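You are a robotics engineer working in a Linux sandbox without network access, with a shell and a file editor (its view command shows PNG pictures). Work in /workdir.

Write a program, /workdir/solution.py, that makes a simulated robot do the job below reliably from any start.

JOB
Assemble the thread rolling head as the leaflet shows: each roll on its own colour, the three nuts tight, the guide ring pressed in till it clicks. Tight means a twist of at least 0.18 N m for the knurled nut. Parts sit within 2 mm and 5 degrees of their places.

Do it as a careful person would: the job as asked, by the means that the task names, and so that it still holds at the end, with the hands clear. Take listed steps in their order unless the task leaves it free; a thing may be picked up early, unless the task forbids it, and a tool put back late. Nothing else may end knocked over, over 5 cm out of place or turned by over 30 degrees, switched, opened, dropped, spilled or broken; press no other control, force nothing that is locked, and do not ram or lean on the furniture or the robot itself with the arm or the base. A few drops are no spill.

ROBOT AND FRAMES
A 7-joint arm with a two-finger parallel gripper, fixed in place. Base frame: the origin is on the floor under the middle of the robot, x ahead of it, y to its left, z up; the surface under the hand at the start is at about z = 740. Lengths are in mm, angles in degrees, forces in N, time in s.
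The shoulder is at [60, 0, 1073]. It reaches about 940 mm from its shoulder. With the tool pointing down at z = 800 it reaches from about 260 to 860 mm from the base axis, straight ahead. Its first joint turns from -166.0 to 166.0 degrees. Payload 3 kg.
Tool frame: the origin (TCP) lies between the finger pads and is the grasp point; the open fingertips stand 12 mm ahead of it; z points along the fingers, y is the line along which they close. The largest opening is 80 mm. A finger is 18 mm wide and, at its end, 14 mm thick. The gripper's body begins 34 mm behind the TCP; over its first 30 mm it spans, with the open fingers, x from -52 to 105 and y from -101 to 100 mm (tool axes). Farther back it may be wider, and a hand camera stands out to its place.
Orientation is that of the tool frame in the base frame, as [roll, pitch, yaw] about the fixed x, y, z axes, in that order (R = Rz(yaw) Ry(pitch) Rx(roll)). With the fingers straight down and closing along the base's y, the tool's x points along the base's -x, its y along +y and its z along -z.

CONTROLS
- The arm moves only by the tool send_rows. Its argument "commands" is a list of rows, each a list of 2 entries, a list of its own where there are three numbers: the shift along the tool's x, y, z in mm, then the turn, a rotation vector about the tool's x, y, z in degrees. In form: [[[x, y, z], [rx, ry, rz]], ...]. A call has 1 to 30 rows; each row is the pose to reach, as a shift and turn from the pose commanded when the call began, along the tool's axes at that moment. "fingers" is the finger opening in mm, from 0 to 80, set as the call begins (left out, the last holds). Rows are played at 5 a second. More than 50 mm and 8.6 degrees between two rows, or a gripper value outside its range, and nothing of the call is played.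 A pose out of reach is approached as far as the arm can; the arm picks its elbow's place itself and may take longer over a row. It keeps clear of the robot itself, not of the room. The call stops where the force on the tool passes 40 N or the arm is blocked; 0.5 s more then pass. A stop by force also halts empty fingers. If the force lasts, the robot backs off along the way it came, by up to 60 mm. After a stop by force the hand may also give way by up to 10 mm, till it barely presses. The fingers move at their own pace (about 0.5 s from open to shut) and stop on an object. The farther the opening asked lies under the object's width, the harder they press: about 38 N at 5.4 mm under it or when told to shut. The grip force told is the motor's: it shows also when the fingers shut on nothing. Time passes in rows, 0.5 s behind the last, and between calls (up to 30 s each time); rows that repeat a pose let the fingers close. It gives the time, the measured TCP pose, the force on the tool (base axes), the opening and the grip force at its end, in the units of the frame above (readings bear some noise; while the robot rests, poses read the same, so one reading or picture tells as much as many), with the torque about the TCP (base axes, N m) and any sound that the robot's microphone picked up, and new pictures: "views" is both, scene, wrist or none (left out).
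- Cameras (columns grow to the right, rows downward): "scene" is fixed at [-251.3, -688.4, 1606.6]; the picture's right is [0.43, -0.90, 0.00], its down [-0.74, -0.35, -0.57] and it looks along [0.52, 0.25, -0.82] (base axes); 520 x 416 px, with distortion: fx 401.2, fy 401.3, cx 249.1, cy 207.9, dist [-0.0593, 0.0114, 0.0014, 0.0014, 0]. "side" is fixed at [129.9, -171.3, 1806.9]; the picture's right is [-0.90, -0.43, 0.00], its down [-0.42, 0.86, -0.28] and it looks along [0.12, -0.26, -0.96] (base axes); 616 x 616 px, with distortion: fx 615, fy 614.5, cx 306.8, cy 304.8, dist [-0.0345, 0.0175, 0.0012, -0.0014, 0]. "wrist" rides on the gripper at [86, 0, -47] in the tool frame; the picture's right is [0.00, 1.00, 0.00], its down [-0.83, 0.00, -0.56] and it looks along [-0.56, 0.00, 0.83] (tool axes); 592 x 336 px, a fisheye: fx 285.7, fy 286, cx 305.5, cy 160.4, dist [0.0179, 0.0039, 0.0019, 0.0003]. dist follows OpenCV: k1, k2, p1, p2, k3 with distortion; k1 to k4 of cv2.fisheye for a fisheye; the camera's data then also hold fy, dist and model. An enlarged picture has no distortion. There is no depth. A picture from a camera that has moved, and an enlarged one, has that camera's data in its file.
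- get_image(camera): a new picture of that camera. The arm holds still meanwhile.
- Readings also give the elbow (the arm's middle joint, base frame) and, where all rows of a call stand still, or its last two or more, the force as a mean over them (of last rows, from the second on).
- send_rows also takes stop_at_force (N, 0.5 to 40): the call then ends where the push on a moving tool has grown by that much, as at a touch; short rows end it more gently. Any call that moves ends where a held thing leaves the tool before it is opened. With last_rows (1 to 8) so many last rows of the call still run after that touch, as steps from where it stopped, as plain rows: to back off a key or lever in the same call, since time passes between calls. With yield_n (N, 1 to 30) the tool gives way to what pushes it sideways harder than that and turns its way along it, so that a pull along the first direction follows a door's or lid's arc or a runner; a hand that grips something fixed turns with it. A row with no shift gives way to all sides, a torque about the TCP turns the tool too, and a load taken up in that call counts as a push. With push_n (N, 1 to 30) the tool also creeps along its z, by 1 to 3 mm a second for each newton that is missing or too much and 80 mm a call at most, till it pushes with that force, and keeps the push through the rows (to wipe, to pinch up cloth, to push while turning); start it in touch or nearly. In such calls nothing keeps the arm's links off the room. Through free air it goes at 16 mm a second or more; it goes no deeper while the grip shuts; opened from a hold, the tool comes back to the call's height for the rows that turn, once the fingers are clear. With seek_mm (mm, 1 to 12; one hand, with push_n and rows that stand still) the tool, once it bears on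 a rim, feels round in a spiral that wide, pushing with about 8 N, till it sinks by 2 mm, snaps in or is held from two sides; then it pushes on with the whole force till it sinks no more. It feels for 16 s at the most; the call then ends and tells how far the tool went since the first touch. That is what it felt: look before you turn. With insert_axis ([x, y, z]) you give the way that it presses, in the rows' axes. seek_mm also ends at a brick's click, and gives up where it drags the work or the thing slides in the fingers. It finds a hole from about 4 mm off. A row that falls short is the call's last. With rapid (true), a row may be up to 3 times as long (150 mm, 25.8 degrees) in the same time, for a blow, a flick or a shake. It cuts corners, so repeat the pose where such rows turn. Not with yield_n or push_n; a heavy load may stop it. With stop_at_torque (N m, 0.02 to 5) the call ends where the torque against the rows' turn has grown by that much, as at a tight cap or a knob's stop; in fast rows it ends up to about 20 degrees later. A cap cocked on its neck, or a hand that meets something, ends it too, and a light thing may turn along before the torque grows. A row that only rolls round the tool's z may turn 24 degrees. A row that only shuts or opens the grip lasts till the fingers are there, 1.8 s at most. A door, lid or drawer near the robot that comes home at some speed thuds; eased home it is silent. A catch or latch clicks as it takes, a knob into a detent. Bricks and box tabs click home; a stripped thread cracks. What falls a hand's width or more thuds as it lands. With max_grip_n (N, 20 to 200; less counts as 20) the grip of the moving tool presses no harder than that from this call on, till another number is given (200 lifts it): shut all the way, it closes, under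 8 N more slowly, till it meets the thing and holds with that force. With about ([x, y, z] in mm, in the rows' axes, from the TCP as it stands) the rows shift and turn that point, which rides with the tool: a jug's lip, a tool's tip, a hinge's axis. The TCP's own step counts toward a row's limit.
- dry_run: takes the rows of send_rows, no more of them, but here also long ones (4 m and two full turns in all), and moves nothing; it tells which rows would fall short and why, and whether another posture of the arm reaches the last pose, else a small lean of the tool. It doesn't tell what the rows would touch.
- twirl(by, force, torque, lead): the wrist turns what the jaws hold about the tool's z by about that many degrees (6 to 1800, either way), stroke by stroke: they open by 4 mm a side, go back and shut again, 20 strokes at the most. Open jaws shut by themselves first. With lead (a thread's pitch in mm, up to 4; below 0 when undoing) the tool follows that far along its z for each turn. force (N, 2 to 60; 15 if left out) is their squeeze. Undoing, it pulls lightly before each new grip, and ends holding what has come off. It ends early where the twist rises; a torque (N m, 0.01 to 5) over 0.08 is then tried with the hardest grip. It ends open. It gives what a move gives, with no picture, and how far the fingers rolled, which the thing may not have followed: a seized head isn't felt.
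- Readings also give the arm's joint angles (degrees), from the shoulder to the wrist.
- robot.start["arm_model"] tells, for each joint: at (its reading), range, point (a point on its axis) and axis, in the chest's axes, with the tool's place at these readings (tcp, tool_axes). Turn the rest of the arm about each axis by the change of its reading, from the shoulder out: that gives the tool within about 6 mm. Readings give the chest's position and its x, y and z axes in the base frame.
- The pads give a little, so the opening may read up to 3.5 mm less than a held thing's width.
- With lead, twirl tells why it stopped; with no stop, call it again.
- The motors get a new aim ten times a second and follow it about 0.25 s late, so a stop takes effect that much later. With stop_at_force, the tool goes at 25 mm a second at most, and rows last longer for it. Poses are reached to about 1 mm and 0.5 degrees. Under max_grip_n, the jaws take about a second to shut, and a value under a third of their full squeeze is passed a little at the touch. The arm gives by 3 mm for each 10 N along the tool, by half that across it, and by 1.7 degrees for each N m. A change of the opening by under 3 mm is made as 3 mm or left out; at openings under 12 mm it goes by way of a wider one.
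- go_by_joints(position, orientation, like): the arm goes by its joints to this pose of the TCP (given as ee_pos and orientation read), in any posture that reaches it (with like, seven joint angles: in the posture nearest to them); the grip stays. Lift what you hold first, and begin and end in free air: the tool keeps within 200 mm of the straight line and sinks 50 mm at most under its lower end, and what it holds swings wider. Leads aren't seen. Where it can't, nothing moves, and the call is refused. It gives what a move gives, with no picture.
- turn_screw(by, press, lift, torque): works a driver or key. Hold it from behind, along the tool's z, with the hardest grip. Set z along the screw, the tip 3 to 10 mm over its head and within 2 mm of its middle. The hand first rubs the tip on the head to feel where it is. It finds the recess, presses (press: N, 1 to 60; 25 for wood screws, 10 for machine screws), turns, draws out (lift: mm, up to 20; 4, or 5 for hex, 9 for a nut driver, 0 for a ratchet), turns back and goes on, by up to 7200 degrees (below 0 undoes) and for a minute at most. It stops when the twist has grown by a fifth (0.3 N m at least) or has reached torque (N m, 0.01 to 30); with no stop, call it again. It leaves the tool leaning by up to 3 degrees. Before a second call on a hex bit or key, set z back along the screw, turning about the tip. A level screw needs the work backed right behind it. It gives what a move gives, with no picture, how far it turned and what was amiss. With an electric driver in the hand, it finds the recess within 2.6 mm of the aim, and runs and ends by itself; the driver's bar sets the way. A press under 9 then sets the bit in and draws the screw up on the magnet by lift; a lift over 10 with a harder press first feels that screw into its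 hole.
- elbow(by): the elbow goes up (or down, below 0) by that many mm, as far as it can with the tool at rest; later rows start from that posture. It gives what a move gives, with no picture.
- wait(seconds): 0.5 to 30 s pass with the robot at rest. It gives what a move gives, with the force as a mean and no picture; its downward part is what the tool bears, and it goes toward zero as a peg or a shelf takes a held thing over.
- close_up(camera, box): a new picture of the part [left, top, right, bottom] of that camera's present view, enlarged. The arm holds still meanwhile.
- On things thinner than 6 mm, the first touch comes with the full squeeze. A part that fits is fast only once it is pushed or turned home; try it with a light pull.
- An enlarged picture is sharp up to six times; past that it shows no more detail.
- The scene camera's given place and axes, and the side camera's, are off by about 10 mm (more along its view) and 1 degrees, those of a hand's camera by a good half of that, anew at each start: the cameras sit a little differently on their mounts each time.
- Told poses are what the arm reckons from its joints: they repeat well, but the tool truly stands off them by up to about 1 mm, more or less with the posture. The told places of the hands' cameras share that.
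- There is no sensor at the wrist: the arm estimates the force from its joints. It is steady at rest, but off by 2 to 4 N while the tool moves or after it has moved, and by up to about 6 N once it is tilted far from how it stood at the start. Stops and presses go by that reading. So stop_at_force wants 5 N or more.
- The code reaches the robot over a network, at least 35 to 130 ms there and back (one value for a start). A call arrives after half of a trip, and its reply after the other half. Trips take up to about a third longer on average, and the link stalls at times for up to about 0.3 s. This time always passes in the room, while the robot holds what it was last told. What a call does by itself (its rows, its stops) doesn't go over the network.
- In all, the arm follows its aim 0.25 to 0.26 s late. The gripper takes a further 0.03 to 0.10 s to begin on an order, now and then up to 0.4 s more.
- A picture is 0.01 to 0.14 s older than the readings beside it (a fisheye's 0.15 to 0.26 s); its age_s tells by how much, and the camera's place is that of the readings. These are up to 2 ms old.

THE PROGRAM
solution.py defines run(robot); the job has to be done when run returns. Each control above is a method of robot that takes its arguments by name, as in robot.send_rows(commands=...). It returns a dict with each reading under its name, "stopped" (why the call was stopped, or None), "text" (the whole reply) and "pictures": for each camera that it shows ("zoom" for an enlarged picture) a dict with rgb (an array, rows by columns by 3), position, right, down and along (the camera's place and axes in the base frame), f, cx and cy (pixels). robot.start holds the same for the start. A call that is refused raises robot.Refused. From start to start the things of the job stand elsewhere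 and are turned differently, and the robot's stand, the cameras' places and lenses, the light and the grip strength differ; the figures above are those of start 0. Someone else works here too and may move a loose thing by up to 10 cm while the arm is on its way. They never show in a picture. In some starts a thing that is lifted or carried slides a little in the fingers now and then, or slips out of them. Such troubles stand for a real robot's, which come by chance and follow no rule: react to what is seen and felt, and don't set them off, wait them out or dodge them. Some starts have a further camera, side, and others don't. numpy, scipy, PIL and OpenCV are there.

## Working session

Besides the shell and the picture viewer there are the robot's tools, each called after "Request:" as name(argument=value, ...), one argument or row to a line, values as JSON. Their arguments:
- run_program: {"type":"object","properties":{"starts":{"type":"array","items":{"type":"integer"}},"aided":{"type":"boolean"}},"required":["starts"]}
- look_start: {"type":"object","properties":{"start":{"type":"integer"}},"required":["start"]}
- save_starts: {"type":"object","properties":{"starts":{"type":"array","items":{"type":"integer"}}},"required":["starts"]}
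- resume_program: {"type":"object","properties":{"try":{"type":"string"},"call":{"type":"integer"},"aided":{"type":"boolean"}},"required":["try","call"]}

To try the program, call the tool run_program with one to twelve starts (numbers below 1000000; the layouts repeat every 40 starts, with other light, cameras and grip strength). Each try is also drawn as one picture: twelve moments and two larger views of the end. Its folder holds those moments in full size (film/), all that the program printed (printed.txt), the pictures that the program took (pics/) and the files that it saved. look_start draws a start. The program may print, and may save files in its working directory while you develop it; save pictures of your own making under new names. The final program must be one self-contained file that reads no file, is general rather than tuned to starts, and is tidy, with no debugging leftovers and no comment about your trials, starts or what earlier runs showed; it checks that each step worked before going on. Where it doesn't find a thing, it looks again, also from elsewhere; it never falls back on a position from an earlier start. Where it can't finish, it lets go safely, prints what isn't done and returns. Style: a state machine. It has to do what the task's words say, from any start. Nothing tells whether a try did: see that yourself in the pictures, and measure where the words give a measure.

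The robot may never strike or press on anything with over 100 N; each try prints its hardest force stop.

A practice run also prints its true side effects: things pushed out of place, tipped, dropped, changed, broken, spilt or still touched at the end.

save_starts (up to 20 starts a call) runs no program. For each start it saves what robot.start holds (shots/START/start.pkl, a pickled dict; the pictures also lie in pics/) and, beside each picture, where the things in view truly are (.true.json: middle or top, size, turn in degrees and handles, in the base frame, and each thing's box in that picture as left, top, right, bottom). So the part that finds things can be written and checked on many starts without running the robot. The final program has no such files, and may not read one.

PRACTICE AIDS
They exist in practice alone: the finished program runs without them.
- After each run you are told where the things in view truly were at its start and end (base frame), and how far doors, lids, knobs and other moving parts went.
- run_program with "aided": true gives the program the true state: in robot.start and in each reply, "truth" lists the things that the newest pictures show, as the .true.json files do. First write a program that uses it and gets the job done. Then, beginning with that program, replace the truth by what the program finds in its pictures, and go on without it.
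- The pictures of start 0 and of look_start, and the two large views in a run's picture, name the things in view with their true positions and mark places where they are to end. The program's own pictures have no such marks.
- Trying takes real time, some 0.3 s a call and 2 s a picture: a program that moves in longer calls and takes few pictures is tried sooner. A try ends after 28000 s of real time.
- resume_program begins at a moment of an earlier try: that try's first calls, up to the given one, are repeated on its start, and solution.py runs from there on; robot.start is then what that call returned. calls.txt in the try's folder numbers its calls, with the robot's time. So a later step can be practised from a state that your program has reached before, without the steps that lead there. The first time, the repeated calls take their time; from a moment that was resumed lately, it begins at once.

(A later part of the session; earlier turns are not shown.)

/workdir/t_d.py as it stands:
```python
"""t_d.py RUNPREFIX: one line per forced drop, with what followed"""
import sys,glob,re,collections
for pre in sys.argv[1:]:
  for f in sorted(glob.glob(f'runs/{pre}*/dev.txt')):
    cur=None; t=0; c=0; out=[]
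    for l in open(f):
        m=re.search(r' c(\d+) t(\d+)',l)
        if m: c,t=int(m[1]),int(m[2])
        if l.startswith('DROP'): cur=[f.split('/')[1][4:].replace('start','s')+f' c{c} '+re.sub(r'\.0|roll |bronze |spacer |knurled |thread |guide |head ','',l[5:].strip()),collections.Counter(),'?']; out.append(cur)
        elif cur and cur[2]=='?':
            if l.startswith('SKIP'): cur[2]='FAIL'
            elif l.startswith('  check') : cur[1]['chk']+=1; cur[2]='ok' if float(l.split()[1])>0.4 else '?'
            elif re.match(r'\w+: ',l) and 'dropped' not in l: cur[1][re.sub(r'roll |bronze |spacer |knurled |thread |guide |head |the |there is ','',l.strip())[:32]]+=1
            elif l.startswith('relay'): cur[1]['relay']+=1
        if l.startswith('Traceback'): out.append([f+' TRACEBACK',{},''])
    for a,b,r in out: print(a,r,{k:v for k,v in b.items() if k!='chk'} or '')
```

Request:
run_program(
  starts=[121,124,126,128,130,132,134,137],
  aided=true,
)

```text
start 121: the program ran to its end; ended at 1899 s after 925 calls; force stops 0; side effects: none; picture: runs/025_start121/film.png
truly, at the start (base frame, mm): roll spindle middle [557.0, 522.0, 763.0], turned -33.0 degrees; bronze bush middle [272.0, 430.0, 753.0], turned 153.0 degrees; red thread roll middle [264.0, 511.0, 753.0], turned 117.0 degrees; spacer sleeve middle [604.0, 200.0, 753.0], turned 10.0 degrees; roll spindle middle [410.0, 738.0, 763.0], turned 42.0 degrees; bronze bush middle [224.0, 612.0, 753.0], turned 77.0 degrees; yellow thread roll middle [132.0, 591.0, 753.0], turned -23.0 degrees; spacer sleeve middle [489.0, 134.0, 753.0], turned -167.0 degrees; roll spindle middle [188.0, 647.0, 763.0], turned -161.0 degrees; bronze bush middle [334.0, 709.0, 753.0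], turned -70.0 degrees; blue thread roll middle [195.0, 405.0, 753.0], turned -89.0 degrees; spacer sleeve middle [597.0, 305.0, 753.0], turned -40.0 degrees; head plate middle [340.0, 236.0, 748.0], turned 79.0 degrees; knurled nut middle [656.0, 54.0, 748.0], turned 94.0 degrees; knurled nut middle [690.0, 159.0, 748.0], turned -152.0 degrees; knurled nut middle [627.0, 360.0, 748.0], turned -110.0 degrees
truly, at the end (base frame, mm): roll spindle middle [444.0, 428.0, 819.0], turned -120.0 degrees; bronze bush middle [429.0, 372.0, 823.0], turned 148.0 degrees; red thread roll middle [429.0, 372.0, 823.0], turned 112.0 degrees; spacer sleeve middle [489.0, 433.0, 823.0], turned 16.0 degrees; roll spindle middle [429.0, 373.0, 819.0], turned 1.0 degrees; bronze bush middle [484.0, 388.0, 823.0], turned 49.0 degrees; yellow thread roll middle [444.0, 428.0, 823.0], turned -48.0 degrees; spacer sleeve middle [403.0, 410.0, 823.0], turned -168.0 degrees; roll spindle middle [484.0, 388.0, 819.0], turned -1.0 degrees; bronze bush middle [444.0, 428.0, 823.0], turned -116.0 degrees; blue thread roll middle [484.0, 387.0, 823.0], turned -134.0 degrees; spacer sleeve middle [466.0, 345.0, 823.0], turned 57.0 degrees; head plate middle [444.0, 399.0, 845.0], turned 75.0 degrees; knurled nut middle [402.0, 409.0, 852.0], turned 72.0 degrees; knurled nut middle [489.0, 433.0, 852.0], turned -156.0 degrees; knurled nut middle [466.0, 346.0, 852.0], turned 161.0 degrees
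END steps left 0

start 124: the program ran to its end; ended at 1744 s after 854 calls; force stops 0; side effects: none; picture: runs/025_start124/film.png
truly, at the start (base frame, mm): roll spindle middle [375.0, 380.0, 763.0], turned -99.0 degrees; bronze bush middle [260.0, 416.0, 753.0], turned 176.0 degrees; red thread roll middle [383.0, 216.0, 753.0], turned -178.0 degrees; spacer sleeve middle [608.0, 30.0, 753.0], turned 163.0 degrees; roll spindle middle [239.0, 520.0, 763.0], turned 67.0 degrees; bronze bush middle [339.0, 520.0, 753.0], turned 58.0 degrees; yellow thread roll middle [459.0, 308.0, 753.0], turned 167.0 degrees; spacer sleeve middle [798.0, 218.0, 753.0], turned -74.0 degrees; roll spindle middle [722.0, 120.0, 763.0], turned -53.0 degrees; bronze bush middle [530.0, 374.0, 753.0], turned -69.0 degrees; blue thread roll middle [319.0, 342.0, 753.0], turned -122.0 degrees; spacer sleeve middle [798.0, 276.0, 753.0], turned -151.0 degrees; head plate middle [930.0, 153.0, 748.0], turned -114.0 degrees; knurled nut middle [591.0, 106.0, 748.0], turned -69.0 degrees; knurled nut middle [798.0, 73.0, 748.0], turned -81.0 degrees; knurled nut middle [737.0, 194.0, 748.0], turned 29.0 degrees
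truly, at the end (base frame, mm): roll spindle middle [586.0, 287.0, 819.0], turned -12.0 degrees; bronze bush middle [586.0, 287.0, 823.0], turned 136.0 degrees; red thread roll middle [571.0, 232.0, 823.0], turned -154.0 degrees; spacer sleeve middle [544.0, 268.0, 823.0], turned 122.0 degrees; roll spindle middle [626.0, 246.0, 819.0], turned 22.0 degrees; bronze bush middle [626.0, 246.0, 823.0], turned -5.0 degrees; yellow thread roll middle [586.0, 286.0, 823.0], turned -111.0 degrees; spacer sleeve middle [631.0, 291.0, 823.0], turned -67.0 degrees; roll spindle middle [571.0, 231.0, 819.0], turned -29.0 degrees; bronze bush middle [571.0, 232.0, 823.0], turned 129.0 degrees; blue thread roll middle [626.0, 246.0, 823.0], turned 137.0 degrees; spacer sleeve middle [608.0, 204.0, 823.0], turned -92.0 degrees; head plate middle [586.0, 257.0, 845.0], turned 75.0 degrees; knurled nut middle [607.0, 204.0, 852.0], turned -97.0 degrees; knurled nut middle [544.0, 268.0, 852.0], turned -102.0 degrees; knurled nut middle [631.0, 291.0, 852.0], turned -106.0 degrees
END steps left 0

start 126: the program ran to its end; ended at 1483 s after 746 calls; force stops 1, the hardest at 40 N; side effects: none; picture: runs/025_start126/film.png
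truly, at the start (base frame, mm): roll spindle middle [453.0, -68.0, 763.0], turned -137.0 degrees; bronze bush middle [538.0, 193.0, 753.0], turned -102.0 degrees; red thread roll middle [301.0, -164.0, 753.0], turned 5.0 degrees; spacer sleeve middle [413.0, -421.0, 753.0], turned -79.0 degrees; roll spindle middle [477.0, 118.0, 763.0], turned -123.0 degrees; bronze bush middle [624.0, -26.0, 753.0], turned 0.0 degrees; yellow thread roll middle [308.0, -53.0, 753.0], turned 6.0 degrees; spacer sleeve middle [318.0, -498.0, 753.0], turned 149.0 degrees; roll spindle middle [539.0, -61.0, 763.0], turned 3.0 degrees; bronze bush middle [364.0, -92.0, 753.0], turned -140.0 degrees; blue thread roll middle [630.0, -230.0, 753.0], turned 75.0 degrees; spacer sleeve middle [642.0, -523.0, 753.0], turned 128.0 degrees; head plate middle [593.0, -414.0, 748.0], turned -99.0 degrees; knurled nut middle [401.0, -359.0, 748.0], turned -37.0 degrees; knurled nut middle [727.0, -522.0, 748.0], turned -68.0 degrees; knurled nut middle [493.0, -330.0, 748.0], turned 109.0 degrees
truly, at the end (base frame, mm): roll spindle middle [517.0, -161.0, 820.0], turned -166.0 degrees; red thread roll middle [468.0, -190.0, 823.0], turned 5.0 degrees; spacer sleeve middle [474.0, -235.0, 823.0], turned -166.0 degrees; roll spindle middle [517.0, -219.0, 819.0], turned -163.0 degrees; bronze bush middle [517.0, -219.0, 823.0], turned -41.0 degrees; yellow thread roll middle [517.0, -161.0, 823.0], turned -26.0 degrees; spacer sleeve middle [552.0, -190.0, 823.0], turned -170.0 degrees; roll spindle middle [467.0, -190.0, 819.0], turned 93.0 degrees; bronze bush middle [467.0, -190.0, 823.0], turned 156.0 degrees; blue thread roll middle [517.0, -219.0, 823.0], turned -65.0 degrees; spacer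 sleeve middle [474.0, -145.0, 823.0], turned 13.0 degrees; head plate middle [509.0, -190.0, 845.0], turned -90.0 degrees; knurled nut middle [552.0, -190.0, 852.0], turned -40.0 degrees; knurled nut middle [474.0, -145.0, 852.0], turned -132.0 degrees; knurled nut middle [474.0, -235.0, 852.0], turned 7.0 degrees; flanged guide ring middle [501.0, -190.0, 854.0], turned -47.0 degrees
END steps left 0

start 128: the program ran to its end; ended at 905 s after 400 calls; force stops 0; side effects: none; picture: runs/025_start128/film.png
truly, at the start (base frame, mm): roll spindle middle [567.0, 493.0, 763.0], turned 158.0 degrees; bronze bush middle [421.0, 437.0, 753.0], turned -112.0 degrees; red thread roll middle [359.0, 561.0, 753.0], turned 42.0 degrees; spacer sleeve middle [502.0, 486.0, 753.0], turned 140.0 degrees; roll spindle middle [614.0, 470.0, 763.0], turned -119.0 degrees; bronze bush middle [341.0, 366.0, 753.0], turned 33.0 degrees; yellow thread roll middle [490.0, 308.0, 753.0], turned 49.0 degrees; spacer sleeve middle [823.0, 182.0, 753.0], turned 69.0 degrees; roll spindle middle [265.0, 597.0, 763.0], turned -13.0 degrees; bronze bush middle [425.0, 286.0, 753.0], turned 122.0 degrees; blue thread roll middle [635.0, 190.0, 753.0], turned -49.0 degrees; spacer sleeve middle [815.0, -44.0, 753.0], turned 31.0 degrees; head plate middle [823.0, 306.0, 748.0], turned -132.0 degrees; knurled nut middle [756.0, 62.0, 748.0], turned -152.0 degrees; knurled nut middle [555.0, 253.0, 748.0], turned -172.0 degrees; knurled nut middle [699.0, 249.0, 748.0], turned -86.0 degrees
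truly, at the end (base frame, mm): 
END steps left 15

start 130: the program ran to its end; ended at 1665 s after 822 calls; force stops 0; side effects: none; picture: runs/025_start130/film.png
truly, at the start (base frame, mm): roll spindle middle [482.0, 113.0, 763.0], turned 121.0 degrees; bronze bush middle [620.0, 239.0, 753.0], turned 25.0 degrees; red thread roll middle [495.0, 20.0, 753.0], turned 76.0 degrees; spacer sleeve middle [447.0, -293.0, 753.0], turned 47.0 degrees; roll spindle middle [681.0, 73.0, 763.0], turned -83.0 degrees; bronze bush middle [434.0, 11.0, 753.0], turned -19.0 degrees; yellow thread roll middle [364.0, 150.0, 753.0], turned -54.0 degrees; spacer sleeve middle [672.0, -544.0, 753.0], turned 62.0 degrees; roll spindle middle [681.0, -248.0, 763.0], turned -116.0 degrees; bronze bush middle [626.0, -75.0, 753.0], turned -37.0 degrees; blue thread roll middle [391.0, -165.0, 753.0], turned 83.0 degrees; spacer sleeve middle [504.0, -371.0, 753.0], turned 104.0 degrees; head plate middle [650.0, -431.0, 748.0], turned -7.0 degrees; knurled nut middle [368.0, -282.0, 748.0], turned -23.0 degrees; knurled nut middle [415.0, -438.0, 748.0], turned 154.0 degrees; knurled nut middle [358.0, -445.0, 748.0], turned -85.0 degrees
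truly, at the end (base frame, mm): roll spindle middle [567.0, -218.0, 819.0], turned 80.0 degrees; bronze bush middle [567.0, -161.0, 823.0], turned -19.0 degrees; red thread roll middle [518.0, -190.0, 823.0], turned 15.0 degrees; spacer sleeve middle [524.0, -235.0, 823.0], turned -88.0 degrees; roll spindle middle [517.0, -190.0, 820.0], turned -112.0 degrees; bronze bush middle [567.0, -218.0, 823.0], turned -39.0 degrees; yellow thread roll middle [567.0, -161.0, 823.0], turned 37.0 degrees; spacer sleeve middle [524.0, -144.0, 823.0], turned 54.0 degrees; roll spindle middle [567.0, -161.0, 820.0], turned 89.0 degrees; bronze bush middle [518.0, -190.0, 823.0], turned -13.0 degrees; blue thread roll middle [567.0, -218.0, 823.0], turned 91.0 degrees; spacer sleeve middle [603.0, -190.0, 823.0], turned -11.0 degrees; head plate middle [546.0, -182.0, 845.0], turned 30.0 degrees; knurled nut middle [524.0, -235.0, 852.0], turned -27.0 degrees; knurled nut middle [524.0, -145.0, 852.0], turned -79.0 degrees; knurled nut middle [602.0, -190.0, 852.0], turned -85.0 degrees
END steps left 0

start 132: the program ran to its end; ended at 1826 s after 898 calls; force stops 0; side effects: none; picture: runs/025_start132/film.png
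truly, at the start (base frame, mm): roll spindle middle [637.0, -150.0, 763.0], turned -169.0 degrees; bronze bush middle [476.0, 236.0, 753.0], turned -160.0 degrees; red thread roll middle [405.0, -271.0, 753.0], turned -70.0 degrees; spacer sleeve middle [377.0, -216.0, 753.0], turned 77.0 degrees; roll spindle middle [552.0, -1.0, 763.0], turned 129.0 degrees; bronze bush middle [674.0, -200.0, 753.0], turned 63.0 degrees; yellow thread roll middle [714.0, 34.0, 753.0], turned 66.0 degrees; spacer sleeve middle [449.0, -142.0, 753.0], turned 151.0 degrees; roll spindle middle [770.0, 56.0, 763.0], turned -147.0 degrees; bronze bush middle [449.0, -76.0, 753.0], turned 170.0 degrees; blue thread roll middle [475.0, 82.0, 753.0], turned -100.0 degrees; spacer sleeve middle [359.0, -486.0, 753.0], turned 54.0 degrees; head plate middle [573.0, -370.0, 748.0], turned 63.0 degrees; knurled nut middle [456.0, -401.0, 748.0], turned 78.0 degrees; knurled nut middle [411.0, -546.0, 748.0], turned 23.0 degrees; knurled nut middle [389.0, -647.0, 748.0], turned -127.0 degrees
truly, at the end (base frame, mm): roll spindle middle [517.0, -190.0, 819.0], turned 170.0 degrees; bronze bush middle [567.0, -162.0, 823.0], turned 53.0 degrees; red thread roll middle [517.0, -191.0, 823.0], turned -103.0 degrees; spacer sleeve middle [602.0, -190.0, 823.0], turned 92.0 degrees; roll spindle middle [567.0, -219.0, 819.0], turned 104.0 degrees; bronze bush middle [517.0, -190.0, 823.0], turned 109.0 degrees; yellow thread roll middle [567.0, -162.0, 823.0], turned -49.0 degrees; spacer sleeve middle [525.0, -235.0, 823.0], turned -170.0 degrees; roll spindle middle [567.0, -161.0, 819.0], turned -121.0 degrees; bronze bush middle [567.0, -219.0, 823.0], turned -175.0 degrees; blue thread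 roll middle [567.0, -219.0, 823.0], turned 162.0 degrees; spacer sleeve middle [525.0, -145.0, 823.0], turned -145.0 degrees; head plate middle [546.0, -183.0, 845.0], turned 30.0 degrees; knurled nut middle [524.0, -235.0, 852.0], turned 84.0 degrees; knurled nut middle [602.0, -190.0, 852.0], turned 34.0 degrees; knurled nut middle [524.0, -145.0, 852.0], turned -114.0 degrees
END steps left 0

start 134: the program ran to its end; ended at 1448 s after 578 calls; force stops 0; side effects: head bush1 on the floor; picture: runs/025_start134/film.png
truly, at the start (base frame, mm): roll spindle middle [623.0, 425.0, 763.0], turned -141.0 degrees; bronze bush middle [780.0, 122.0, 753.0], turned 44.0 degrees; red thread roll middle [783.0, 285.0, 753.0], turned -8.0 degrees; spacer sleeve middle [579.0, -174.0, 753.0], turned -115.0 degrees; roll spindle middle [650.0, 523.0, 763.0], turned -90.0 degrees; bronze bush middle [472.0, 338.0, 753.0], turned -5.0 degrees; yellow thread roll middle [519.0, 468.0, 753.0], turned 179.0 degrees; spacer sleeve middle [525.0, -285.0, 753.0], turned 29.0 degrees; roll spindle middle [839.0, 368.0, 763.0], turned 158.0 degrees; bronze bush middle [486.0, 229.0, 753.0], turned -46.0 degrees; blue thread roll middle [799.0, 188.0, 753.0], turned -107.0 degrees; spacer sleeve middle [605.0, -16.0, 753.0], turned 97.0 degrees; head plate middle [497.0, 79.0, 748.0], turned -89.0 degrees; knurled nut middle [548.0, -49.0, 748.0], turned -138.0 degrees; knurled nut middle [652.0, -35.0, 748.0], turned -12.0 degrees; knurled nut middle [780.0, -288.0, 748.0], turned 30.0 degrees
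truly, at the end (base frame, mm): roll spindle middle [667.0, 139.0, 820.0], turned 176.0 degrees; bronze bush middle [617.0, 110.0, 823.0], turned -81.0 degrees; red thread roll middle [783.0, 285.0, 753.0], turned -8.0 degrees; spacer sleeve middle [579.0, -174.0, 753.0], turned -115.0 degrees; roll spindle middle [667.0, 82.0, 819.0], turned -125.0 degrees; bronze bush middle [150.0, 557.0, 11.0], turned 164.0 degrees; yellow thread roll middle [519.0, 468.0, 753.0], turned 179.0 degrees; spacer sleeve middle [525.0, -285.0, 753.0], turned 29.0 degrees; roll spindle middle [617.0, 110.0, 820.0], turned -14.0 degrees; bronze bush middle [667.0, 82.0, 823.0], turned -91.0 degrees; blue thread roll middle [799.0, 188.0, 753.0], turned -107.0 degrees; spacer sleeve middle [605.0, -16.0, 753.0], turned 97.0 degrees; head plate middle [497.0, 79.0, 748.0], turned -89.0 degrees; knurled nut middle [548.0, -49.0, 748.0], turned -138.0 degrees; knurled nut middle [652.0, -35.0, 748.0], turned -12.0 degrees; knurled nut middle [780.0, -288.0, 748.0], turned 30.0 degrees
END steps left 12

start 137: the program ran to its end; ended at 2061 s after 1000 calls; force stops 0; side effects: none; picture: runs/025_start137/film.png
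truly, at the start (base frame, mm): roll spindle middle [493.0, -170.0, 763.0], turned 93.0 degrees; bronze bush middle [357.0, -212.0, 753.0], turned -101.0 degrees; red thread roll middle [408.0, -43.0, 753.0], turned -7.0 degrees; spacer sleeve middle [204.0, -237.0, 753.0], turned -66.0 degrees; roll spindle middle [423.0, -379.0, 763.0], turned -44.0 degrees; bronze bush middle [357.0, -299.0, 753.0], turned -44.0 degrees; yellow thread roll middle [274.0, -189.0, 753.0], turned -89.0 degrees; spacer sleeve middle [-87.0, -600.0, 753.0], turned 63.0 degrees; roll spindle middle [241.0, -269.0, 763.0], turned 166.0 degrees; bronze bush middle [329.0, -259.0, 753.0], turned -163.0 degrees; blue thread roll middle [130.0, -437.0, 753.0], turned -87.0 degrees; spacer sleeve middle [138.0, -275.0, 753.0], turned 135.0 degrees; head plate middle [166.0, -615.0, 748.0], turned 56.0 degrees; knurled nut middle [181.0, -302.0, 748.0], turned -108.0 degrees; knurled nut middle [121.0, -738.0, 748.0], turned 83.0 degrees; knurled nut middle [-9.0, -615.0, 748.0], turned 49.0 degrees
truly, at the end (base frame, mm): roll spindle middle [282.0, -449.0, 820.0], turned 57.0 degrees; bronze bush middle [322.0, -409.0, 823.0], turned -134.0 degrees; red thread roll middle [267.0, -394.0, 823.0], turned 76.0 degrees; spacer sleeve middle [240.0, -431.0, 823.0], turned 29.0 degrees; roll spindle middle [322.0, -409.0, 820.0], turned 124.0 degrees; bronze bush middle [267.0, -394.0, 823.0], turned 87.0 degrees; yellow thread roll middle [323.0, -409.0, 823.0], turned -97.0 degrees; spacer sleeve middle [327.0, -454.0, 823.0], turned 103.0 degrees; roll spindle middle [267.0, -394.0, 819.0], turned 162.0 degrees; bronze bush middle [282.0, -449.0, 823.0], turned -54.0 degrees; blue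 thread roll middle [282.0, -449.0, 823.0], turned -102.0 degrees; spacer sleeve middle [304.0, -367.0, 823.0], turned -159.0 degrees; head plate middle [282.0, -420.0, 845.0], turned 105.0 degrees; knurled nut middle [240.0, -431.0, 852.0], turned -137.0 degrees; knurled nut middle [303.0, -367.0, 852.0], turned 68.0 degrees; knurled nut middle [327.0, -454.0, 852.0], turned 54.0 degrees
END steps left 0
```

```bash
cd /workdir && ls && wc -l src/*.py
```

```text
body.py
build.py
cal0.pkl
cal1.py
cal2.py
dim.py
dim2.py
dim3.py
dim4.py
drops.py
ed.py
hand.py
kin.py
lib.py
mont.py
pics
res.py
runs
sh.py
shots
solution.py
src
src_016
src_023
src_old
start0
t_app.py
t_cal.py
t_chk.py
t_cmd.py
t_d.py
t_det.py
t_det2.py
t_det3.py
t_drop.py
t_hand.py
t_in.py
t_j.py
t_loc.py
t_loc2.py
t_mc.py
t_plans.py
t_room.py
t_route.py
t_show.py
t_stat.py
t_v.py
v
   112 src/a_head.py
   199 src/b_vision.py
   376 src/c_parts.py
   230 src/d_bench.py
   186 src/e_arm.py
   719 src/f_machine.py
    50 src/x1.py
    26 src/x2.py
    20 src/x3.py
    50 src/x_drop.py
    55 src/x_drop_old.py
     2 src/x_one.py
     2 src/x_short.py
    50 src/xbase.py
    61 src/xvis.py
   111 src/z_dev.py
  2249 total
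```

```bash
cd /workdir && python3 t_d.py 025 2>&1 | tail -80
```

```text
s121 c22 17 spindle h112 [(25, 138, 747, 90)] ok {'align: spindle has slipped out': 1, 'check: spindle is not in its pla': 1, 'relay': 1}
s121 c85 16 spindle h112 [(33, 124, 747, 90)] ok {'align: spindle has slipped out': 1, 'check: spindle is not in its pla': 1, 'relay': 1}
s121 c235 15 spindle h112 [] ok {'align: spindle has slipped out': 1, 'check: spindle is not in its pla': 1, 'relay': 1}
s121 c338 13 bush h161 [] ok {'align: bush has slipped out': 1, 'check: bush is not in its place': 1, 'relay': 1}
s121 c407 11 red h89 [(0, 221, 753, 0)] ok {'align: red has slipped out': 1, 'check: red is not in its place': 1}
s121 c492 7 sleeve h112 [(1, 241, 753, 0)] ok {'align: sleeve has slipped out': 1, 'check: sleeve is not in its plac': 1}
s121 c545 6 sleeve h122 [(4, 150, 753, 0)] ok {'align: sleeve has slipped out': 1, 'check: sleeve is not in its plac': 1}
s121 c605 4 nut h154 [(1, 137, 748, 0)] ok {'align: nut has slipped out': 1, 'check: nut is not in its place': 1}
s121 c785 2 nut h112 [(19, 376, 748, 0)] ok {'align: nut has slipped out': 1, 'check: nut is not in its place': 1}
s124 c34 16 spindle h94 [(29, 281, 747, 90)] ok {'align: spindle has slipped out': 1, 'check: spindle is not in its pla': 1}
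s124 c167 14 bush h159 [(5, 132, 753, 0)] ok {'align: bush has slipped out': 1, 'check: bush is not in its place': 1}
s124 c265 10 blue h112 [(5, 151, 753, 0)] ok {'align: blue has slipped out': 1, 'check: blue is not in its place': 1}
s124 c326 8 sleeve h112 [(2, 190, 753, 0)] ok {'align: sleeve has slipped out': 1, 'check: sleeve is not in its plac': 1}
s124 c373 7 sleeve h112 [(1, 206, 753, 0)] ok {'align: sleeve has slipped out': 1, 'check: sleeve is not in its plac': 1}
s124 c448 5 plate h114 [(14, 245, 748, 0)] ok {'align: plate has slipped out': 1, 'check: plate is not in its place': 1}
s124 c615 3 nut h121 [(9, 148, 748, 0)] ok {'align: nut has slipped out': 1, 'check: nut is not in its place': 1}
s124 c722 2 nut h89 [(1, 271, 748, 0)] ok {'align: nut has slipped out': 1, 'check: nut is not in its place': 1}
s126 c21 17 spindle h97 [(24, 130, 747, 90)] ok {'align: spindle has slipped out': 1, 'check: spindle is not in its pla': 1}
s126 c192 13 bush h89 [] ok {'align: bush has slipped out': 1, 'check: bush is not in its place': 1, 'carry: stopped in row 11: held t': 1, 'carry: stopped in row 5: held th': 1}
s126 c364 8 sleeve h101 [(1, 247, 753, 0)] ok {'align: sleeve has slipped out': 1, 'check: sleeve is not in its plac': 1}
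s126 c427 6 sleeve h112 [(1, 153, 753, 0)] ok {'align: sleeve has slipped out': 1, 'check: sleeve is not in its plac': 1}
s128 c20 17 spindle h90 [(24, 112, 747, 90)] ok {'align: spindle has slipped out': 1, 'check: spindle is not in its pla': 1}
s128 c68 16 spindle h150 [(112, 254, 747, 90)] ok {'align: spindle has slipped out': 1, 'check: spindle is not in its pla': 1, 'relay': 3, 'make_room: no room to take spind': 2}
s128 c262 15 spindle h113 [] ? {'align: spindle has slipped out': 1, 'check: spindle is not in its pla': 1, 'make_room: no room to take spind': 8}
s130 c25 17 spindle h113 [(45, 135, 747, 90)] ok {'align: spindle has slipped out': 1, 'check: spindle is not in its pla': 1}
s130 c191 10 blue h113 [(34, 155, 753, 0)] ok {'align: blue has slipped out': 1, 'check: blue is not in its place': 1}
s130 c243 9 yellow h158 [(6, 138, 753, 0)] ok {'align: yellow has slipped out': 1, 'check: yellow is not in its plac': 1}
s130 c314 7 sleeve h160 [(20, 145, 753, 0)] ok {'align: sleeve has slipped out': 1, 'check: sleeve is not in its plac': 1}
s130 c369 6 sleeve h155 [(16, 142, 748, 90)] ok {'align: sleeve has slipped out': 1, 'check: sleeve is not in its plac': 1, 'relay': 2}
s130 c486 4 nut h111 [(1, 205, 748, 0)] ok {'align: nut has slipped out': 1, 'check: nut is not in its place': 1}
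s130 c592 3 nut h113 [(38, 281, 748, 180)] ok {'align: nut has slipped out': 1, 'check: nut is not in its place': 1}
s132 c47 15 spindle h113 [(2, 322, 763, 0)] ok {'align: spindle has slipped out': 1, 'check: spindle is not in its pla': 1}
s132 c137 14 bush h113 [(1, 149, 753, 0)] ok {'align: bush has slipped out': 1, 'check: bush is not in its place': 1}
s132 c210 12 bush h113 [(161, 471, 751, 90)] ok {'align: bush has slipped out': 1, 'check: bush is not in its place': 1, 'relay': 1}
s132 c291 11 red h153 [(9, 154, 753, 0)] ok {'align: red has slipped out': 1, 'check: red is not in its place': 1}
s132 c350 10 blue h113 [(5, 154, 753, 0)] ok {'align: blue has slipped out': 1, 'check: blue is not in its place': 1}
s132 c437 7 sleeve h113 [] ok {'align: sleeve has slipped out': 1, 'check: sleeve is not in its plac': 1}
s132 c493 6 sleeve h113 [] ok {'align: sleeve has slipped out': 1, 'check: sleeve is not in its plac': 1}
s132 c549 5 plate h79 [] ok {'align: plate has slipped out': 1, 'check: plate is not in its place': 1}
s132 c746 2 nut h113 [(7, 426, 751, 56)] ok {'align: nut has slipped out': 1, 'check: nut is not in its place': 1, 'relay': 1}
s134 c22 17 spindle h131 [(42, 225, 747, 90)] ok {'align: spindle has slipped out': 1, 'check: spindle is not in its pla': 1, 'relay': 1}
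s134 c139 15 spindle h141 [(17, 193, 747, 90)] ok {'align: spindle has slipped out': 1, 'check: spindle is not in its pla': 1, 'relay': 1}
s134 c241 12 bush h113 [(394, 670, 11, 90)] ? {'align: bush has slipped out': 1, 'check: bush is not in its place': 1, 'make_room: no room to take bush': 10}
s137 c21 17 spindle h136 [(51, 145, 747, 90)] ok {'align: spindle has slipped out': 1, 'check: spindle is not in its pla': 1}
s137 c90 16 spindle h113 [(27, 160, 763, 0)] ok {'align: spindle has slipped out': 1, 'check: spindle is not in its pla': 1}
s137 c218 13 bush h113 [(5, 148, 753, 0)] ok {'align: bush has slipped out': 1, 'check: bush is not in its place': 1}
s137 c264 12 bush h76 [(9, 219, 753, 0)] ok {'align: bush has slipped out': 1, 'check: bush is not in its place': 1}
s137 c312 11 red h155 [(18, 134, 753, 0)] ok {'align: red has slipped out': 1, 'check: red is not in its place': 1}
s137 c374 9 yellow h113 [(3, 266, 753, 0)] ok {'align: yellow has slipped out': 1, 'check: yellow is not in its plac': 1}
s137 c430 8 sleeve h132 [(5, 147, 753, 0)] ok {'align: sleeve has slipped out': 1, 'check: sleeve is not in its plac': 1}
s137 c499 7 sleeve h147 [(95, 102, 748, 90)] ok {'align: sleeve has slipped out': 1, 'check: sleeve is not in its plac': 1}
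s137 c640 4 nut h70 [(1, 160, 748, 0)] ok {'align: nut has slipped out': 1, 'check: nut is not in its place': 1, 'approach: nut is not where it wa': 1}
s137 c819 2 nut h113 [(3, 359, 748, 0)] ok {'align: nut has slipped out': 1, 'check: nut is not in its place': 1}
s137 c934 1 ring h90 [] ok {'align: ring has slipped out': 1, 'check: ring is not in its place': 1}
```

```bash
cd /workdir && cat src/a_head.py src/b_vision.py
```

```text
"""Assembles the thread rolling head in the order of its leaflet.

The hand camera is calibrated on the head's coloured seats, the bench is surveyed, and then each
part is found, gripped, measured in the fingers, set in its place and checked there.
Lengths are in mm, angles in degrees, forces in N; poses are 4 x 4 matrices in the base frame.
"""
from contextlib import suppress
from copy import copy, deepcopy
from dataclasses import dataclass, replace
from functools import cache, cached_property
from itertools import chain, islice

import cv2
import numpy as np
from scipy import ndimage
from scipy.optimize import least_squares
from scipy.spatial.transform import Rotation

X, Y, Z = np.eye(3)

# The robot.
SHOULDER = np.array([60.0, 0.0, 1073.0])
CAMERA_AT = np.array([86.0, 0.0, -47.5])
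CAMERA_AXES = np.array([[0.0, 1.0, 0.0], [-0.827, 0.0, -0.562], [-0.562, 0.0, 0.827]]).T
FINGERTIP = 12.0        # ahead of the grasp point
FLANGE = 207.0          # behind it
UPPER_ARM, FOREARM = 327.0, 393.0

# The head's body: heights are above the bench, radii from its axis.
BENCH_Z = 740.0
FACE_HEIGHT = 70.0
FACE_RADIUS = 66.0
SEAT_CIRCLE = 33.0
STUD_CIRCLE = 52.0
STUD_LENGTH = 45.0
STUD_RADIUS = 4.0
SEAT_DEPTH = 14.0
PAINT_RADII = (12.0, 20.0)
COLOURS = ("red", "blue", "yellow")


# ---------------------------------------------------------------- geometry

def turn(axis, degrees):
    return Rotation.from_rotvec(np.radians(degrees) * np.asarray(axis, float)).as_matrix()


def pose(position, axes=np.eye(3)):
    result = np.eye(4)
    result[:3, :3], result[:3, 3] = axes, position
    return result


def shifted(frame, shift):
    return pose(frame[:3, 3] + shift, frame[:3, :3])


def swung(frame, spin, pivot):
    return pose(pivot + spin @ (frame[:3, 3] - pivot), spin @ frame[:3, :3])


def apply(frame, points):
    return np.asarray(points) @ frame[:3, :3].T + frame[:3, 3]


def polar(radius, degrees, z=0.0):
    angle = np.radians(degrees)
    return np.stack(np.broadcast_arrays(radius * np.cos(angle), radius * np.sin(angle), z), -1)


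def bearing(vector):
    return np.degrees(np.arctan2(vector[1], vector[0]))


def wrap(degrees, period=360.0):
    return (degrees + period / 2) % period - period / 2


def unit(vectors):
    return vectors / (np.linalg.norm(vectors, axis=-1, keepdims=True) + 1e-12)


def apart(a, b):
    """Level distance between points."""
    return np.linalg.norm(np.asarray(a)[..., :2] - np.asarray(b)[..., :2], axis=-1)


def angle_between(a, b):
    return np.degrees(np.arccos(np.clip(unit(a) @ unit(b), -1, 1)))


def hand_axes(heading, lean=0.0, bank=0.0):
    """Fingers down and the camera looking toward heading; lean swings the fingers that way, bank to its left."""
    return turn(Z, heading) @ turn(Y, -lean) @ turn(X, bank) @ np.diag([-1.0, 1.0, -1.0])


def box_points(low, high, spacing):
    """Points over the faces of a box."""
    ticks = [np.linspace(a, b, int(np.ceil(abs(b - a) / spacing)) + 1) for a, b in zip(low, high)]
    grid = np.stack(np.meshgrid(*ticks, indexing="ij"), -1).reshape(-1, 3)
    return grid[(np.isclose(grid, low) | np.isclose(grid, high)).any(1)]


@cache
def finger_points(opening):
    half = opening / 2
    finger = np.vstack([box_points((-9, half, -6), (9, half + 14, FINGERTIP), 4.5),
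                        box_points((-10, half + 3, -20), (10, half + 20, -10), 5),
                        box_points((-10, half + 3, -34), (10, half + 26, -24), 7)])
    return [finger, finger * [1, -1, 1]]


# ---------------------------------------------------------------- pictures

class View:
    """A pinhole picture together with the camera's place and axes."""

    def __init__(self, picture, position=None, axes=None):
        self.rgb = picture["rgb"].astype(np.float32)
        self.focal = picture["f"]
        self.centre = np.array([picture["cx"], picture["cy"]])
        self.position = np.asarray(picture["position"] if position is None else position, float)
        self.axes = told_axes(picture) if axes is None else axes
        self.hidden = np.zeros(self.rgb.shape[:2], bool)

    def halved(self):
        """The same view with pixels of twice the size."""
        cx, cy = (self.centre - 0.5) / 2
        small = cv2.resize(np.dstack([self.rgb, self.hidden]), None, fx=0.5, fy=0.5, interpolation=cv2.INTER_AREA)
        view = View({"rgb": small[..., :3], "f": self.focal / 2, "cx": cx, "cy": cy}, self.position, self.axes)
        view.hidden = small[..., 3] > 0
        return view

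    def project(self, points):
        local = (np.asarray(points) - self.position) @ self.axes
        return self.centre + self.focal * local[..., :2] / np.maximum(local[..., 2:], 1e-3)

    def pixels_per_mm(self, point):
        return self.focal / np.linalg.norm(point - self.position)

    def on_level(self, pixels, z):
        """Where the rays through these pixels meet the level z."""
        flat = (np.asarray(pixels, float) - self.centre) / self.focal
        rays = np.concatenate([flat, np.ones_like(flat[..., :1])], -1) @ self.axes.T
        return self.position + rays * (z - self.position[2]) / np.minimum(rays[..., 2:], -1e-3)

    def mask(self, points, margin=0):
        """The pixels within the outline round these points."""
        mask = np.zeros(self.hidden.shape, np.uint8)
        ahead = points[(points - self.position) @ self.axes[:, 2] > 10]
        if len(ahead) > 2:
            hull = cv2.convexHull(np.clip(self.project(ahead), -9e3, 9e3).astype(np.int32))
            cv2.fillConvexPoly(mask, hull, 1)
            cv2.polylines(mask, [hull], True, 1, 2 * margin + 1)
        return mask > 0

    def hide(self, points, margin=0):
        """Marks the outline round these points as showing nothing of interest."""
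        self.hidden |= self.mask(points, margin)


def told_axes(picture):
    u, _, vt = np.linalg.svd(np.array([picture[key] for key in ("right", "down", "along")]).T)
    return u @ vt


def sample(image, pixels):
    """The image's values at these pixels; zero outside of it."""
    grid = np.clip(pixels, -9, 9e3).astype(np.float32)
    shape = grid.shape[:-1]
    grid = grid.reshape(-1, shape[-1], 2)
    values = cv2.remap(np.asarray(image, np.float32), grid, None, cv2.INTER_LINEAR)
    return values.reshape(shape + image.shape[2:])


def level_grid(low, high, z, step):
    xs, ys = np.meshgrid(np.arange(low[0], high[0], step), np.arange(low[1], high[1], step))
    return np.stack([xs, ys, np.full_like(xs, z)], -1)


def ring_mean(image, inner, outer, step):
    """The mean over a ring about each cell of a top view."""
    reach = int(outer / step) + 1
    radius = np.hypot(*np.mgrid[-reach:reach + 1, -reach:reach + 1]) * step
    kernel = ((radius >= inner) & (radius <= outer)).astype(np.float32)
    return cv2.filter2D(image, -1, kernel / kernel.sum(), borderType=cv2.BORDER_CONSTANT)


def patch_areas(mask):
    """For each cell of the mask, the number of cells in its connected patch."""
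    labels, _ = ndimage.label(mask)
    return np.bincount(labels.ravel())[labels] * mask


def ramp(values, zero, one):
    return np.clip((values - zero) / (one - zero), 0, 1)


def paint_strength(rgb, colour):
    r, g, b = np.moveaxis(rgb, -1, 0)
    return {"red": r - np.maximum(g, b), "yellow": np.minimum(r, g) - b,
            "blue": b - np.maximum(r, 0.9 * g)}[colour]


def materials(view):
    """How much each pixel looks like each material, judged against the green mat."""
    logs = np.log(cv2.GaussianBlur(view.rgb, (0, 0), 0.8) + 6)
    red, blue, light = logs[..., 0] - logs[..., 1], logs[..., 2] - logs[..., 1], logs[..., 1]
    green = (red < -0.15) & (blue < -0.04) & (blue > -0.5) & (light > 3.8) & ~view.hidden
    if green.sum() < 500:
        green = np.ones_like(green)
    red, blue = red - np.median(red[green]), blue - np.median(blue[green])
    shade = cv2.GaussianBlur(cv2.resize(np.dstack([light * green, green]).astype(np.float32), (37, 37),
                                        interpolation=cv2.INTER_AREA), (0, 0), 4)
    shade = (shade[..., 0] + 1e-3 * np.median(light[green])) / (shade[..., 1] + 1e-3)
    light = light - cv2.resize(shade, light.shape[::-1])
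    grey = 2 * red + blue
    warm = 0.45 * red - 0.9 * blue
    plain = ramp(abs(warm), 0.4, 0.25)
    looks = {
        "shown": 1.0,
        "mat": ramp(grey + np.maximum(light, 0), 0.7, 0.45) * plain * ramp(light, -0.95, -0.65),
        "steel": ramp(grey + 0.6 * np.maximum(light, 0), 0.45, 0.75) * plain * ramp(light, -0.35, -0.15),
        "black": ramp(light - 0.3 * np.clip(grey, 0, 1), -0.6, -0.85) * ramp(abs(warm), 0.55, 0.35) * ramp(red, 0.9, 0.7),
        "gold": ramp(warm, 0.35, 0.6) * ramp(blue, 0.0, -0.15) * ramp(light, -0.55, -0.25) * ramp(red, 1.3, 1.1),
        "red": ramp(red, 0.6, 0.9) * ramp(blue, -0.2, -0.05) * ramp(light, -1.3, -1.0),
        "blue": ramp(blue, 0.4, 0.6) * ramp(light, -1.0, -0.7),
    }
    return {name: (look * ~view.hidden).astype(np.float32) for name, look in looks.items()}


# ---------------------------------------------------------------- the head's body

def find_body(view, face_z, low, high):
    """The pose of the body's face where three coloured seats stand together, or None."""
    step = 2.0
    grid = level_grid(low, high, face_z, step)
    top = sample(view.rgb, view.project(grid))
    rings = [ring_mean(np.clip(paint_strength(top, colour) / (top.sum(2) + 40), 0, 0.2), *PAINT_RADII, step)
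             for colour in COLOURS]
    best, found = 0.09, None
    for yaw in range(0, 360, 4):
        shifts = np.round(polar(SEAT_CIRCLE, yaw + 120 * np.arange(3))[:, 1::-1] / step).astype(int)
        score = np.min([np.roll(ring, -shift, (0, 1)) for ring, shift in zip(rings, shifts)], 0)
        cell = np.unravel_index(score.argmax(), score.shape)
        if score[cell] > best:
            best, found = score[cell], pose(grid[cell], turn(Z, yaw))
    return found


def seat_pixel(view, centre, colour):
    """The pixel of a coloured seat's middle, from the two edges of its paint, or None."""
    paint = paint_strength(view.rgb, colour)
    spokes = polar(1, np.arange(0, 360, 4))
    centre, scale = np.array(centre), 1.0
    for span in (3.5, 1.5):
        steps = np.linspace(-span, span, 41)
        points, radii = [], []
        for radius, sign in zip(PAINT_RADII, (1, -1)):
            lines = centre + (scale * radius + steps)[:, None] * spokes[:, None]
            slope = sign * ndimage.gaussian_filter1d(sample(paint, view.project(lines)), 2, order=1, mode="nearest")
            offset, height = peaks(slope, steps)
            good = height > 0.5 * np.median(height)
            points.append((centre + (scale * radius + offset)[:, None] * spokes)[good])
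            radii.append(np.full(good.sum(), radius))
        points, radii = np.vstack(points), np.concatenate(radii)
        if len(points) < len(spokes):
            return None
        fit = least_squares(lambda x: apart(points, x) - x[2] * radii, [*centre[:2], scale],
                            loss="cauchy", f_scale=0.15)
        centre[:2], scale = fit.x[:2], fit.x[2]
    return view.project(centre) if np.median(abs(fit.fun)) < 0.3 else None


def peaks(curves, steps, weight=1.0):
    """Place and height of each curve's highest point, between its samples."""
    index = np.clip((curves * weight).argmax(1), 1, len(steps) - 2)
    rows = np.arange(len(curves))
    for _ in range(2):
        uphill = np.argmax([curves[rows, index + k] for k in (-1, 0, 1)], 0) - 1
        index = np.clip(index + uphill, 1, len(steps) - 2)
    before, top, after = (curves[rows, index + k] for k in (-1, 0, 1))
    between = np.clip(0.5 * (before - after) / np.minimum(before - 2 * top + after, -1e-6), -1, 1)
    return steps[index] + between * (steps[1] - steps[0]), top * (top >= np.maximum(before, after))


def mounted_view(picture, tool, mount):
    """The view of a hand camera that sits off its told place by mount (a shift and a turn)."""
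    twist = Rotation.from_rotvec(tool[:3, :3] @ mount[3:], degrees=True).as_matrix()
    return View(picture, apply(tool, CAMERA_AT + mount[:3]), twist @ told_axes(picture))


def solve_mount(sightings, body):
    """The camera's mount and the body's pose from sightings (view, tool pose, seat pixels)."""
    def body_at(x):
        return pose(x[6:9], turn(Z, x[9]))

    def misses(x):
        seats = apply(body_at(x), polar(SEAT_CIRCLE, 120 * np.arange(3)))
        result = [x[:3] / 6, x[3:6] / 0.6, x[10:] / 0.15]
        for (view, tool, pixels), jitter in zip(sightings, x[10:].reshape(-1, 3)):
            twist = Rotation.from_rotvec(tool[:3, :3] @ x[3:6], degrees=True).as_matrix()
            local = (seats - apply(tool, CAMERA_AT + x[:3]) - jitter) @ twist @ view.axes
            result.append((view.centre + view.focal * local[:, :2] / local[:, 2:] - pixels).ravel() / 0.2)
        return np.concatenate(result)

    guess = np.r_[np.zeros(6), body[:3, 3], bearing(body[:3, 0]), np.zeros(3 * len(sightings))]
    fit = least_squares(misses, guess, x_scale="jac")
    return fit.x[:6], body_at(fit.x), np.sqrt(np.mean(fit.fun ** 2))
```

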